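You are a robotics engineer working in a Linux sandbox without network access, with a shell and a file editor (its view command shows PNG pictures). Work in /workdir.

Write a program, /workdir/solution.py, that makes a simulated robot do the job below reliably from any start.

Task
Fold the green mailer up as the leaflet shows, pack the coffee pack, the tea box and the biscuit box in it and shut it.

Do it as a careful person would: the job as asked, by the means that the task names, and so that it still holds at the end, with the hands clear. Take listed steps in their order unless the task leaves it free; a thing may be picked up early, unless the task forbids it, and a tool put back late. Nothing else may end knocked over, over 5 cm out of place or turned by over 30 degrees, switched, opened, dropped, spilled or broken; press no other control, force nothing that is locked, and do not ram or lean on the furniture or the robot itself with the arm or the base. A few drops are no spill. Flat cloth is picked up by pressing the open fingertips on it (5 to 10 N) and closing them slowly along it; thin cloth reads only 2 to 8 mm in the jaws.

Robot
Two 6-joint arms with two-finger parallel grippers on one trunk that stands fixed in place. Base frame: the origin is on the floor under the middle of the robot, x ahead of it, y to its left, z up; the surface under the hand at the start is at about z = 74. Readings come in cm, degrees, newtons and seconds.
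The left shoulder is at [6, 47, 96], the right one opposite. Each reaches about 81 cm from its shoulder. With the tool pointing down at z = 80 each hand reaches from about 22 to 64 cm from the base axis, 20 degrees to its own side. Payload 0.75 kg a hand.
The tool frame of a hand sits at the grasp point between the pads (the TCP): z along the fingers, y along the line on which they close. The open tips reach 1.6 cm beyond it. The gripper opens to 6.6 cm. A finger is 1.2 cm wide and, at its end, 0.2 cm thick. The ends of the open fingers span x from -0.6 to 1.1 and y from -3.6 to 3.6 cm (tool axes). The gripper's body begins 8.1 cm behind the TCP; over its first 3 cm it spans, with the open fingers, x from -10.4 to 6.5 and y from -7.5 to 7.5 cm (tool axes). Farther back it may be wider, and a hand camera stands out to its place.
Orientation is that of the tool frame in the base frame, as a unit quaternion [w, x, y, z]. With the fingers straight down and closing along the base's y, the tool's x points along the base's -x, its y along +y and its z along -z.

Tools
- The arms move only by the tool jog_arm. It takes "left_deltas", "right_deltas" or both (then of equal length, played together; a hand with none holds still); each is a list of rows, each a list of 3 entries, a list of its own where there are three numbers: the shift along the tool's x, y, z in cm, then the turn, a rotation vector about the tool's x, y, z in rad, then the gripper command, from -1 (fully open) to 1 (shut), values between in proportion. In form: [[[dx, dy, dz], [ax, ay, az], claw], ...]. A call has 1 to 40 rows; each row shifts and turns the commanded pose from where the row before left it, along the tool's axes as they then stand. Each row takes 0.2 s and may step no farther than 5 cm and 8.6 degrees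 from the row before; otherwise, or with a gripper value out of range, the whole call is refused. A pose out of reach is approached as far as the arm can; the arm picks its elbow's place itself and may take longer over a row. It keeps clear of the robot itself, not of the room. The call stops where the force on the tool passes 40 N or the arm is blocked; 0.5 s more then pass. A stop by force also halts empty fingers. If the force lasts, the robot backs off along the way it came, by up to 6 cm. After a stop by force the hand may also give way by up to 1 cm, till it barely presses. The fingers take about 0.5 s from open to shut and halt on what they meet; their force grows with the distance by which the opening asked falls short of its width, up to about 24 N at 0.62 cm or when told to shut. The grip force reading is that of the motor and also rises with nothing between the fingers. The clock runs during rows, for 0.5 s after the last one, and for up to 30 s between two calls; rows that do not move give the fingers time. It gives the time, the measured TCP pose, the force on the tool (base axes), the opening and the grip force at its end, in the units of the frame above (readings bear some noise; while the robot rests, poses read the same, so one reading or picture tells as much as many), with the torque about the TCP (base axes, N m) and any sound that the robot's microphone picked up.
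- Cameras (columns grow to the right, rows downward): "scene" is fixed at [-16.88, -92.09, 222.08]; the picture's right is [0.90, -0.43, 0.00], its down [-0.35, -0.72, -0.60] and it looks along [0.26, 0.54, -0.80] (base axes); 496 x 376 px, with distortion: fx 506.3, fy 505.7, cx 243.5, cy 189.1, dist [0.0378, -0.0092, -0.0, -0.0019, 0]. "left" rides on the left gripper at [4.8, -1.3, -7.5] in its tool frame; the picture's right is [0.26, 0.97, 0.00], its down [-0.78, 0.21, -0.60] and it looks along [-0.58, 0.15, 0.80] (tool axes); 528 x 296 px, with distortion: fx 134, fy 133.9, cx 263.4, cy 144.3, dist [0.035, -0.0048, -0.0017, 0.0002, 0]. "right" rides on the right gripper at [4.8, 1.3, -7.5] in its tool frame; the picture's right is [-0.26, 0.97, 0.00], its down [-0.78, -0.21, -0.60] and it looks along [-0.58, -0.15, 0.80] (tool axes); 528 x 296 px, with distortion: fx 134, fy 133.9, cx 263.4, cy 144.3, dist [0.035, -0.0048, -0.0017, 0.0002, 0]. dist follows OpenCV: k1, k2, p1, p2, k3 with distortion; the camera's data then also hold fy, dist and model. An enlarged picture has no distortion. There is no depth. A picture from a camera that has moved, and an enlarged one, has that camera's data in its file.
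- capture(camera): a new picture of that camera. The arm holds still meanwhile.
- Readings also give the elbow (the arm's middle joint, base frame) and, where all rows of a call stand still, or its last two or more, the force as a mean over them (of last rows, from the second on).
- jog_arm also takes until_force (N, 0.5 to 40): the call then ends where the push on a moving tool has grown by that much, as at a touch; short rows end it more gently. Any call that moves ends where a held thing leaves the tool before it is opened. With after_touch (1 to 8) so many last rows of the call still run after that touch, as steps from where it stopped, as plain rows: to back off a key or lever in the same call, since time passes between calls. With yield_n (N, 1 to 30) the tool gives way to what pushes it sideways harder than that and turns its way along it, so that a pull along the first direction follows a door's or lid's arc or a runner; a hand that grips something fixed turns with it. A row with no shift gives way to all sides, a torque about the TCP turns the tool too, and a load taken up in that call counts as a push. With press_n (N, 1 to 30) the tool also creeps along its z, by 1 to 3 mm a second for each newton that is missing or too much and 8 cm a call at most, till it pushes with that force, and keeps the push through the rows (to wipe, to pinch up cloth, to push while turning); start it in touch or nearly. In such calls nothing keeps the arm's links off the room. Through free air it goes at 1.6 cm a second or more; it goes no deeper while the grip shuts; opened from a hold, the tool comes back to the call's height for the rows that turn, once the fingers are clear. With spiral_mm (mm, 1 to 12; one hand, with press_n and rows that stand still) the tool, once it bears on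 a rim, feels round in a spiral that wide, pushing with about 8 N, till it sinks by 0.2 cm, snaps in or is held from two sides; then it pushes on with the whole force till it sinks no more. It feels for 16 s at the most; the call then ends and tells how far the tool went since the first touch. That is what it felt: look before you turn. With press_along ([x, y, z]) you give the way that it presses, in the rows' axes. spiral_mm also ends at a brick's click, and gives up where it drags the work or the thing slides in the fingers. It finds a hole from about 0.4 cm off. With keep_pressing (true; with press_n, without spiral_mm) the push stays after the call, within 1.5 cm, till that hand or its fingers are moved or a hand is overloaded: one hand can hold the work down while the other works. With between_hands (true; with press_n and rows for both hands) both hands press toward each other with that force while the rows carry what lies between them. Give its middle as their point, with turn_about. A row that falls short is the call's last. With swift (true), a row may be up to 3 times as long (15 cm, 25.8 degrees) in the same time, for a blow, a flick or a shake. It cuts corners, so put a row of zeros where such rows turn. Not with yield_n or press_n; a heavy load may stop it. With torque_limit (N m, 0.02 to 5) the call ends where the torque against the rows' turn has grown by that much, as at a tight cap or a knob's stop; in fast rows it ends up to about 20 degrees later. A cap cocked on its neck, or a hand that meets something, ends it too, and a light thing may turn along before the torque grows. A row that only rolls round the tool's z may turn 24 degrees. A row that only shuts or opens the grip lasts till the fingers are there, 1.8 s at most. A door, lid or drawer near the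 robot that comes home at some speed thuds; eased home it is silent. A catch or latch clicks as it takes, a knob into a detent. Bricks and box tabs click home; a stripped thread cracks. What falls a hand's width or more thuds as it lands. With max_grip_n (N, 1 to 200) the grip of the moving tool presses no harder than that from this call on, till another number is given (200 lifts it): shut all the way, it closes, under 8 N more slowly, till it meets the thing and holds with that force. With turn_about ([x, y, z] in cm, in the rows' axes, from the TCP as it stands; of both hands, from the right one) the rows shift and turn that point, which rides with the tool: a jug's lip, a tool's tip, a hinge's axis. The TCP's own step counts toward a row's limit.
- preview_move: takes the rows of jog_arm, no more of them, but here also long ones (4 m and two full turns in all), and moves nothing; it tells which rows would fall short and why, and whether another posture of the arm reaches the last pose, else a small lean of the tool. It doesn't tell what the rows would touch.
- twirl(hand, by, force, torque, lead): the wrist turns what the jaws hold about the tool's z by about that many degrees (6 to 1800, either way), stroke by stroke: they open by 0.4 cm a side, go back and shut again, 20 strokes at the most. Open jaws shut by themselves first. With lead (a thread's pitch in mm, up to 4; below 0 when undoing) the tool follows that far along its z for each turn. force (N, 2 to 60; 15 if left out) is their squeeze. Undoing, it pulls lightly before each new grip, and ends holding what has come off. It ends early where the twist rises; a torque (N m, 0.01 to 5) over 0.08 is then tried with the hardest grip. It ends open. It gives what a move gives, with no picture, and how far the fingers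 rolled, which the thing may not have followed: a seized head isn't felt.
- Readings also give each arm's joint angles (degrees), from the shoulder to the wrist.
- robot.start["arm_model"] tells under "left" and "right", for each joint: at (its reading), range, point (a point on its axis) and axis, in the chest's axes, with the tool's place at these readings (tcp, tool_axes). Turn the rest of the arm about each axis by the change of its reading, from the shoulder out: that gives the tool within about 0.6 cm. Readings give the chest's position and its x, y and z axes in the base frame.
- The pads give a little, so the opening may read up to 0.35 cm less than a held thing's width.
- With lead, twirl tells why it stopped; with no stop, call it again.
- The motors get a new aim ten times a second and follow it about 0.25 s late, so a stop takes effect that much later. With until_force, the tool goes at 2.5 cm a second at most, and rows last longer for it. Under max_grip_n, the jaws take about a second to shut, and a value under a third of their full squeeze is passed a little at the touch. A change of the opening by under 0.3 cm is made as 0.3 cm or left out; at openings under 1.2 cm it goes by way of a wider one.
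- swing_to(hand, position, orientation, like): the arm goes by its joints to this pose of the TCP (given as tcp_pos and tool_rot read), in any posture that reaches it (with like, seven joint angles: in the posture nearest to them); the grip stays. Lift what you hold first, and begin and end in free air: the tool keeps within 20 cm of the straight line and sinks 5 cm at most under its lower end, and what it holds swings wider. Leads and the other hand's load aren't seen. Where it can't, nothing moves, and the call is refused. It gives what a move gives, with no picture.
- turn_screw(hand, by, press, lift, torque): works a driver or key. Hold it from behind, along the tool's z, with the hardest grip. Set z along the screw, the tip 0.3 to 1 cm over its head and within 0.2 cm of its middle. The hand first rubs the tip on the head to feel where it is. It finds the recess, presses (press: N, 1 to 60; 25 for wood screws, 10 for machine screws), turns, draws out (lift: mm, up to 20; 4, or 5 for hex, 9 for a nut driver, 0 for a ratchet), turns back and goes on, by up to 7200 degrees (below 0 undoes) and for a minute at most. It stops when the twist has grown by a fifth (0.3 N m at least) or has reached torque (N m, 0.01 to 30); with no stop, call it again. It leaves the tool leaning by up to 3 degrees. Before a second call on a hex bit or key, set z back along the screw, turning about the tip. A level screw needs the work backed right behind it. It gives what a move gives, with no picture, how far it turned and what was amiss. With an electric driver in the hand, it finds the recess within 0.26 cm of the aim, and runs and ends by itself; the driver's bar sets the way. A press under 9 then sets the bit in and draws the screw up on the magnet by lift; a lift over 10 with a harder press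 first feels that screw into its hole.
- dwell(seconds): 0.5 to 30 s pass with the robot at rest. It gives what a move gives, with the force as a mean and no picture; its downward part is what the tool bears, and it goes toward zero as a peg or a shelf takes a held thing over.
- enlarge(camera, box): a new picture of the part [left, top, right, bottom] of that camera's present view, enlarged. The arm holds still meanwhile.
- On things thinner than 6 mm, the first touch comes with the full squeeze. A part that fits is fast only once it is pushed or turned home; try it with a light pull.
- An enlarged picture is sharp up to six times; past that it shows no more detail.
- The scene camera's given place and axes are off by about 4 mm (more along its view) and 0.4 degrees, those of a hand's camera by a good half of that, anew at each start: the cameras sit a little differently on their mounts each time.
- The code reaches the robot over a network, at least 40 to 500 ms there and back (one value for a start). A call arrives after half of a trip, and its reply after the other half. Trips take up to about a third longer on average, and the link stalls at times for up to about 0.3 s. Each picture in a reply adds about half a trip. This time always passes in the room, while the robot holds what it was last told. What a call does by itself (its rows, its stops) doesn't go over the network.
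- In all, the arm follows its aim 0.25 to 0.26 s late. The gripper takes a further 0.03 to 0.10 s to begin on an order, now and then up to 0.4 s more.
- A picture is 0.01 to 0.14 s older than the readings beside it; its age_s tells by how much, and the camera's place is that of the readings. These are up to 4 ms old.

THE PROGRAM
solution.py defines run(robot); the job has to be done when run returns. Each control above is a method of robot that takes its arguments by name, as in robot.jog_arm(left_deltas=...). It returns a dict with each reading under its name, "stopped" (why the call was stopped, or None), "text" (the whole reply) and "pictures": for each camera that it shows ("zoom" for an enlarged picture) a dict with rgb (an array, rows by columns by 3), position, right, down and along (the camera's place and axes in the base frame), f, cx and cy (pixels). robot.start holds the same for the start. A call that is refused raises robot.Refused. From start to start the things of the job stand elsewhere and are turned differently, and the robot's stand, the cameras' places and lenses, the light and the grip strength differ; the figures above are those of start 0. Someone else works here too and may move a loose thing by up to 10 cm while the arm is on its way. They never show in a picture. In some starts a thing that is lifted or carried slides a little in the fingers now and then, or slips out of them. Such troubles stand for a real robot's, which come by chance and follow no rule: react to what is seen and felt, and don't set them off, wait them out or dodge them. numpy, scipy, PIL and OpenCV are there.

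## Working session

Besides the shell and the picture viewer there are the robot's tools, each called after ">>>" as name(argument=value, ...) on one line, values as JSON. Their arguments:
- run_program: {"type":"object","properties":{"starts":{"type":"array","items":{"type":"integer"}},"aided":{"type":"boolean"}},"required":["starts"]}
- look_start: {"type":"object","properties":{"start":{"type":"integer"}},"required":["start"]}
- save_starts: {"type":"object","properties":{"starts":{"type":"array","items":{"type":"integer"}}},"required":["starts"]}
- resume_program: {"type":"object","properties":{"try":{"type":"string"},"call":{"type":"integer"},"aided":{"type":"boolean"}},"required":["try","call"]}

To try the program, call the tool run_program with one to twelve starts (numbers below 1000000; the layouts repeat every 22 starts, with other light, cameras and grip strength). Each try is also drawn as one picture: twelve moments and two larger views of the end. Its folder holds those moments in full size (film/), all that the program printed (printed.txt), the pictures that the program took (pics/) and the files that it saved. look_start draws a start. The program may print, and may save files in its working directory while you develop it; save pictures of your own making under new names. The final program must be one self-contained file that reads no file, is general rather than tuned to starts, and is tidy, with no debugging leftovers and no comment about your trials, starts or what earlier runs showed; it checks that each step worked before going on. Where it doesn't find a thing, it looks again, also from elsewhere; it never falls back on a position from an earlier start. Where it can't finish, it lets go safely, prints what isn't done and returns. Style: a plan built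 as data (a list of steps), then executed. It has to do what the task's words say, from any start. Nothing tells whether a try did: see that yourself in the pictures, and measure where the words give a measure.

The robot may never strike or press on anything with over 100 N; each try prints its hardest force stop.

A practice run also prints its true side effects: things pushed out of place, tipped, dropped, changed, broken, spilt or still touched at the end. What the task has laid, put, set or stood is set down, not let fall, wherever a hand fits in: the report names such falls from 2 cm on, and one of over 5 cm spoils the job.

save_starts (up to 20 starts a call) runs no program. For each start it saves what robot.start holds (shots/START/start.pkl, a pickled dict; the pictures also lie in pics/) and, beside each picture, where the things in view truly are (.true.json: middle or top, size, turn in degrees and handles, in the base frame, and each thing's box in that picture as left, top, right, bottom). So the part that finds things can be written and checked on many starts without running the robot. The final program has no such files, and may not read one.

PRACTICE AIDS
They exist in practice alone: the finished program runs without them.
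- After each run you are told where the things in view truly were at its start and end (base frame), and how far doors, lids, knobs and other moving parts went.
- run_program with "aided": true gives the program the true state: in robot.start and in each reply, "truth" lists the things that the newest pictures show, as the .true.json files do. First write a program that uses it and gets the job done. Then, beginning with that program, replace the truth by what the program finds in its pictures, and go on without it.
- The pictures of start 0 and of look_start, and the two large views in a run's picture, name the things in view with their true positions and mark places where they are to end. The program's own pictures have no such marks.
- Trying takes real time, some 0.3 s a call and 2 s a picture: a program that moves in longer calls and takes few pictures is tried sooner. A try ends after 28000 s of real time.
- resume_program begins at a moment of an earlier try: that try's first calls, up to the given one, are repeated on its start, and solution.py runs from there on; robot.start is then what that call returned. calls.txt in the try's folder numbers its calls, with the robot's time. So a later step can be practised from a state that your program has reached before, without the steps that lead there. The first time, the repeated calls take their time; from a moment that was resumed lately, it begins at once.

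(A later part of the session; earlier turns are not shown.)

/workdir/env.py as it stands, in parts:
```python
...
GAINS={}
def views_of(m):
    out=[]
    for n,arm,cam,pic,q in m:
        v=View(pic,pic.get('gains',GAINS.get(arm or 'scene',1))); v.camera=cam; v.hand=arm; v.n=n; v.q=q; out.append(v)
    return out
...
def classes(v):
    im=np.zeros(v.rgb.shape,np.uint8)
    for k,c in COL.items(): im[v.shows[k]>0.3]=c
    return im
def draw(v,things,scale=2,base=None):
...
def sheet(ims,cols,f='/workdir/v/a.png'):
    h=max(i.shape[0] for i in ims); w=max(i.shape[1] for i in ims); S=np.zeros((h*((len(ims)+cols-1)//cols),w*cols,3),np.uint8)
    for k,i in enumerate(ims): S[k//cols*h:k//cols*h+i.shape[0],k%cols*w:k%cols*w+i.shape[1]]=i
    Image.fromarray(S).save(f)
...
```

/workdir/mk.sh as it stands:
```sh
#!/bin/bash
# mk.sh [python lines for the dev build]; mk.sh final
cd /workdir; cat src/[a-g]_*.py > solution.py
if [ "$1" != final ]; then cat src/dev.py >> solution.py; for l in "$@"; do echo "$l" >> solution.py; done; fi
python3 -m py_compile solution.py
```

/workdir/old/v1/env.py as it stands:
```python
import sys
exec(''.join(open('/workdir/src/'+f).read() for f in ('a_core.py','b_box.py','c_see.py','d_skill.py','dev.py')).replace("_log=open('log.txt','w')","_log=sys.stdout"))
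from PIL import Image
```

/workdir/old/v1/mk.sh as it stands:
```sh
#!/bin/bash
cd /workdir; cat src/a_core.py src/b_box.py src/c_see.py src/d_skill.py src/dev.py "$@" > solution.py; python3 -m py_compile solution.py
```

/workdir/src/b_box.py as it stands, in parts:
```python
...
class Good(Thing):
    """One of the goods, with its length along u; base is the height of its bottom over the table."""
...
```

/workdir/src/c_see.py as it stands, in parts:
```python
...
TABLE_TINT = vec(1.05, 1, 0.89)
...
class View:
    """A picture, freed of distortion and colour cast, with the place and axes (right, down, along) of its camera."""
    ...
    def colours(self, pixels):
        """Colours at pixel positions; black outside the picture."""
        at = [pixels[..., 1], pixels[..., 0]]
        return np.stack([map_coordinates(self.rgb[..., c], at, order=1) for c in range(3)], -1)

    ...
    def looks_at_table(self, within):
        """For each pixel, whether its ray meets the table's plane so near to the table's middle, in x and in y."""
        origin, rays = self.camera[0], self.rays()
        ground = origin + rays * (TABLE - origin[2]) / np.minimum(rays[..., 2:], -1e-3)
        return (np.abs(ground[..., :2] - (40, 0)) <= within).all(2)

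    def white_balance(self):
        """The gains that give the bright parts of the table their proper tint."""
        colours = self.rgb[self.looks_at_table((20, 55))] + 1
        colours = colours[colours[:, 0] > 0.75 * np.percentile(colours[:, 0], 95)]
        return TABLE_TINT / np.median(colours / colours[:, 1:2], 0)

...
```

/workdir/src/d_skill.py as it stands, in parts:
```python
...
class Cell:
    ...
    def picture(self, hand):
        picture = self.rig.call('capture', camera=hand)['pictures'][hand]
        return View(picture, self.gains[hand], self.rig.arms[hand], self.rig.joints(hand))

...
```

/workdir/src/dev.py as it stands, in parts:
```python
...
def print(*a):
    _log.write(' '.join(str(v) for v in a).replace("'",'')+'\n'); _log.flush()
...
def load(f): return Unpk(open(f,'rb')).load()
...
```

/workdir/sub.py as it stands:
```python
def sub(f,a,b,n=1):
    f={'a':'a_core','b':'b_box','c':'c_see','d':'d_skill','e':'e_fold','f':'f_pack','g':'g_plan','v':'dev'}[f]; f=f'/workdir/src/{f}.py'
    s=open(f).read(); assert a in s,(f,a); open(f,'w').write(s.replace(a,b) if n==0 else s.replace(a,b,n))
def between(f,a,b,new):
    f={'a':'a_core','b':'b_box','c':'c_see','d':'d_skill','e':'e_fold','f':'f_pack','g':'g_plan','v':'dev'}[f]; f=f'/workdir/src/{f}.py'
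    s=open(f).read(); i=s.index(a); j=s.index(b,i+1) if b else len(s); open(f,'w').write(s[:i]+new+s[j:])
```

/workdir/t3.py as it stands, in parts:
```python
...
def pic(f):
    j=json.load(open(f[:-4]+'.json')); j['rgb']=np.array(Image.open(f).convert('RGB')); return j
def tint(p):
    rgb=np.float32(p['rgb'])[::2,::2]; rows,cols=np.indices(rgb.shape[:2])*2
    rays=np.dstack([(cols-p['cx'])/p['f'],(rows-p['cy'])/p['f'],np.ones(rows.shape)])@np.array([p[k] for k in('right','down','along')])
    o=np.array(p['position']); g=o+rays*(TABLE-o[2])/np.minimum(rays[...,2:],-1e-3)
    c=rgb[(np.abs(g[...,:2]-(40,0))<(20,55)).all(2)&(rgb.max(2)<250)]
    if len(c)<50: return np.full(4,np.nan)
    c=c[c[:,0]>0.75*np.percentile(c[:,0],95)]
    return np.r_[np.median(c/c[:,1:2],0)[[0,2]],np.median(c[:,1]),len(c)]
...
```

```bash
cd /workdir; cat > t4.py <<'E'
exec(open('/workdir/t3.py').read().split("if __name__")[0])
D={}
for d in sorted(glob.glob('runs/*_start*'))+glob.glob('shots/3??'):
    if d.startswith('shots'): D[int(d[6:])]=d
    elif os.path.exists(d+'/pics/000_left.png') and os.path.exists(d+'/calls.txt') and 'swing_to' in open(d+'/calls.txt').read()[:60]: D[int(d.split('start')[1])]=d
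A=[]
for n,d in sorted(D.items()):
    for cam in ('left','right','scene'):
        p=pic(d+f'/pics/000_{cam}.png'); v=View(p); g=TABLE_TINT/v.white_balance(); t=tint(p)
        rgb=np.float32(p['rgb']); m=v.looks_at_table((20,55))&(rgb[...,0]>0.75*t[2]*t[0])
        hp=rgb-cv2.GaussianBlur(rgb,(0,0),1.5); grain=np.median(np.abs(hp[...,1][m]))/t[2]*100
        gr=np.hypot(*np.gradient(cv2.GaussianBlur(rgb[...,1],(0,0),.6))); g2=np.hypot(*np.gradient(cv2.GaussianBlur(rgb[...,1],(0,0),2.5)))
        sharp=np.percentile(gr,99.5)/np.percentile(g2,99.5)
        A.append((n,cam,g[0],g[2],t[2],grain,sharp,(rgb.max(2)[m]>=253).mean(),abs(g[0]-t[0])+abs(g[2]-t[1])))
B=np.array([a[2:] for a in A]); print(len(A))
np.set_printoptions(precision=2)
for cams in (('left','right'),('scene',)):
    m=np.array([a[1] in cams for a in A]); print(cams); print(np.percentile(B[m],[0,2,50,98,100],axis=0))
    for k,nm in enumerate(['r','b','level','grain','sharp','sat']):
        o=[i for i in np.argsort(B[:,k]) if m[i]]
        print(nm,'low',[(A[i][0],A[i][1][0],round(float(B[i,k]),2)) for i in o[:4]],'high',[(A[i][0],A[i][1][0],round(float(B[i,k]),2)) for i in o[-4:]])
E
python3 t4.py | sed "s/'//g"
```

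```text
513
(left, right)
[[  0.88   0.82  87.     0.24   1.7    0.     0.  ]
 [  0.98   0.84 144.82   0.27   1.83   0.     0.  ]
 [  1.05   0.88 182.     0.54   2.32   0.     0.  ]
 [  1.12   0.93 216.36   1.02   2.89   0.23   0.01]
 [  1.16   0.99 228.     1.17   2.98   0.59   0.1 ]]
r low [(138, l, 0.88), (358, r, 0.95), (312, r, 0.95), (313, l, 0.96)] high [(3, r, 1.13), (365, l, 1.14), (349, r, 1.15), (306, l, 1.16)]
b low [(354, l, 0.82), (306, l, 0.82), (17, r, 0.83), (7, r, 0.83)] high [(123, r, 0.93), (357, r, 0.94), (29, l, 0.95), (138, l, 0.99)]
level low [(305, r, 87.0), (11, r, 124.0), (354, r, 127.0), (139, l, 138.0)] high [(382, r, 221.0), (356, l, 226.0), (17, l, 228.0), (12, l, 228.0)]
grain low [(382, r, 0.24), (388, l, 0.26), (8, r, 0.26), (114, l, 0.26)] high [(385, l, 1.06), (364, r, 1.06), (24, l, 1.16), (357, r, 1.17)]
sharp low [(127, l, 1.7), (335, l, 1.76), (386, l, 1.8), (371, l, 1.8)] high [(27, r, 2.92), (380, l, 2.93), (120, r, 2.96), (22, r, 2.98)]
sat low [(339, l, 0.0), (338, r, 0.0), (338, l, 0.0), (337, r, 0.0)] high [(114, l, 0.34), (140, l, 0.36), (389, l, 0.49), (386, l, 0.59)]
(scene,)
[[  0.98   0.82 136.     0.25   2.35   0.     0.  ]
 [  1.     0.84 147.6    0.32   2.4    0.     0.  ]
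 [  1.05   0.88 179.     0.52   2.78   0.     0.  ]
 [  1.13   0.92 218.2    1.06   3.29   0.08   0.  ]
 [  1.14   0.93 224.     1.12   3.45   0.2    0.  ]]
r low [(398, s, 0.98), (10, s, 0.99), (397, s, 0.99), (314, s, 0.99)] high [(352, s, 1.13), (326, s, 1.13), (306, s, 1.14), (324, s, 1.14)]
b low [(368, s, 0.82), (352, s, 0.83), (306, s, 0.83), (17, s, 0.84)] high [(330, s, 0.93), (141, s, 0.93), (128, s, 0.93), (377, s, 0.93)]
level low [(353, s, 136.0), (324, s, 139.0), (1, s, 140.0), (21, s, 146.0)] high [(356, s, 219.0), (32, s, 222.0), (18, s, 223.0), (325, s, 224.0)]
grain low [(17, s, 0.25), (345, s, 0.3), (395, s, 0.32), (136, s, 0.32)] high [(374, s, 1.06), (387, s, 1.07), (350, s, 1.08), (349, s, 1.12)]
sharp low [(398, s, 2.35), (136, s, 2.36), (333, s, 2.39), (378, s, 2.4)] high [(334, s, 3.3), (399, s, 3.35), (53, s, 3.39), (57, s, 3.45)]
sat low [(333, s, 0.0), (338, s, 0.0), (337, s, 0.0), (336, s, 0.0)] high [(356, s, 0.08), (326, s, 0.09), (18, s, 0.11), (325, s, 0.2)]
```

```bash
cd /workdir; cat > t5.py <<'E'
exec(open('/workdir/t3.py').read().split("if __name__")[0])
ims=[]
d='runs/101_start138'
GAINS.update({c:View(pic(d+f'/pics/000_{c}.png')).white_balance() for c in ('left','right','scene')})
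for f in ('090_cof','110_cof','114_cof'):
    dd=load(f'{d}/good_{f}.pkl')
    for v in views_of(dd['views'])[:1]:
        g=Good('coffee pack',dd['truth']); ims+=[draw(v,[(g,(0,255,255))],1),classes(v)]
for n,c in ((305,'right'),(306,'left'),(386,'left'),(357,'right'),(389,'left')):
    p=pic(f'shots/{n}/pics/000_{c}.png'); v=View(p,View(p).white_balance()); ims+=[p['rgb'],classes(v)]
sheet(ims,4)
E
python3 t5.py
```

```text
(no output)
```

View /workdir/v/a.png

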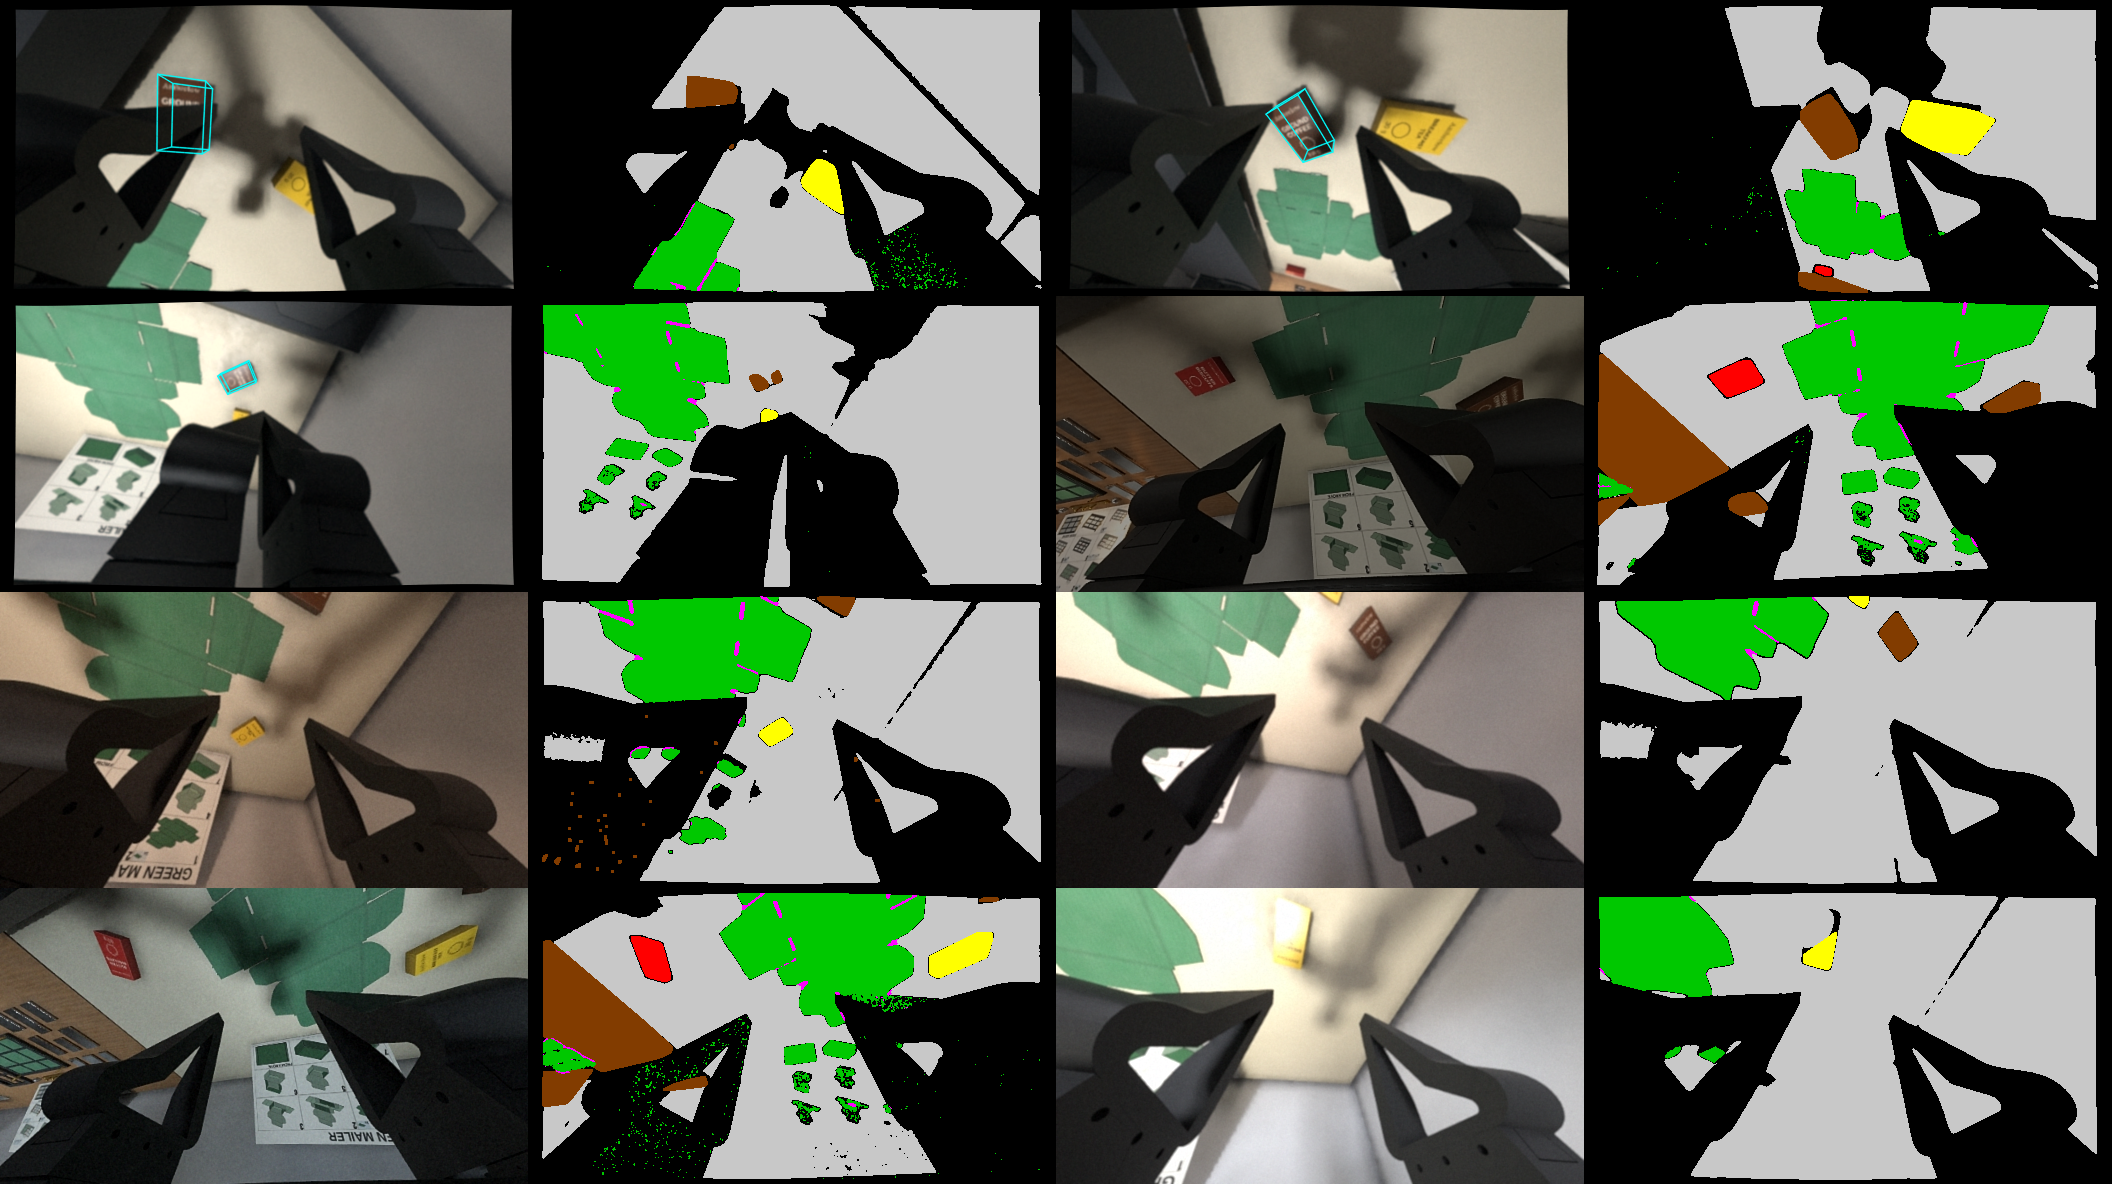

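```bash
cd /workdir; python3 - <<'E'
from sub import *
sub('c','''"""The gains that give the bright parts of the table their proper tint."""''','''"""The gains that give the bright parts of the table their proper tint, and brighten a dark picture."""''')
sub('c',"return TABLE_TINT / np.median(colours / colours[:, 1:2], 0)","return TABLE_TINT / np.median(colours / colours[:, 1:2], 0) * max(1, 145 / np.median(colours[:, 1]))")
E
./mk.sh; awk 'length>120' src/[a-g]_*.py; python3 dry.py 5 | tail -1; cp -r src old/src_102
```

```text
[] 379
```

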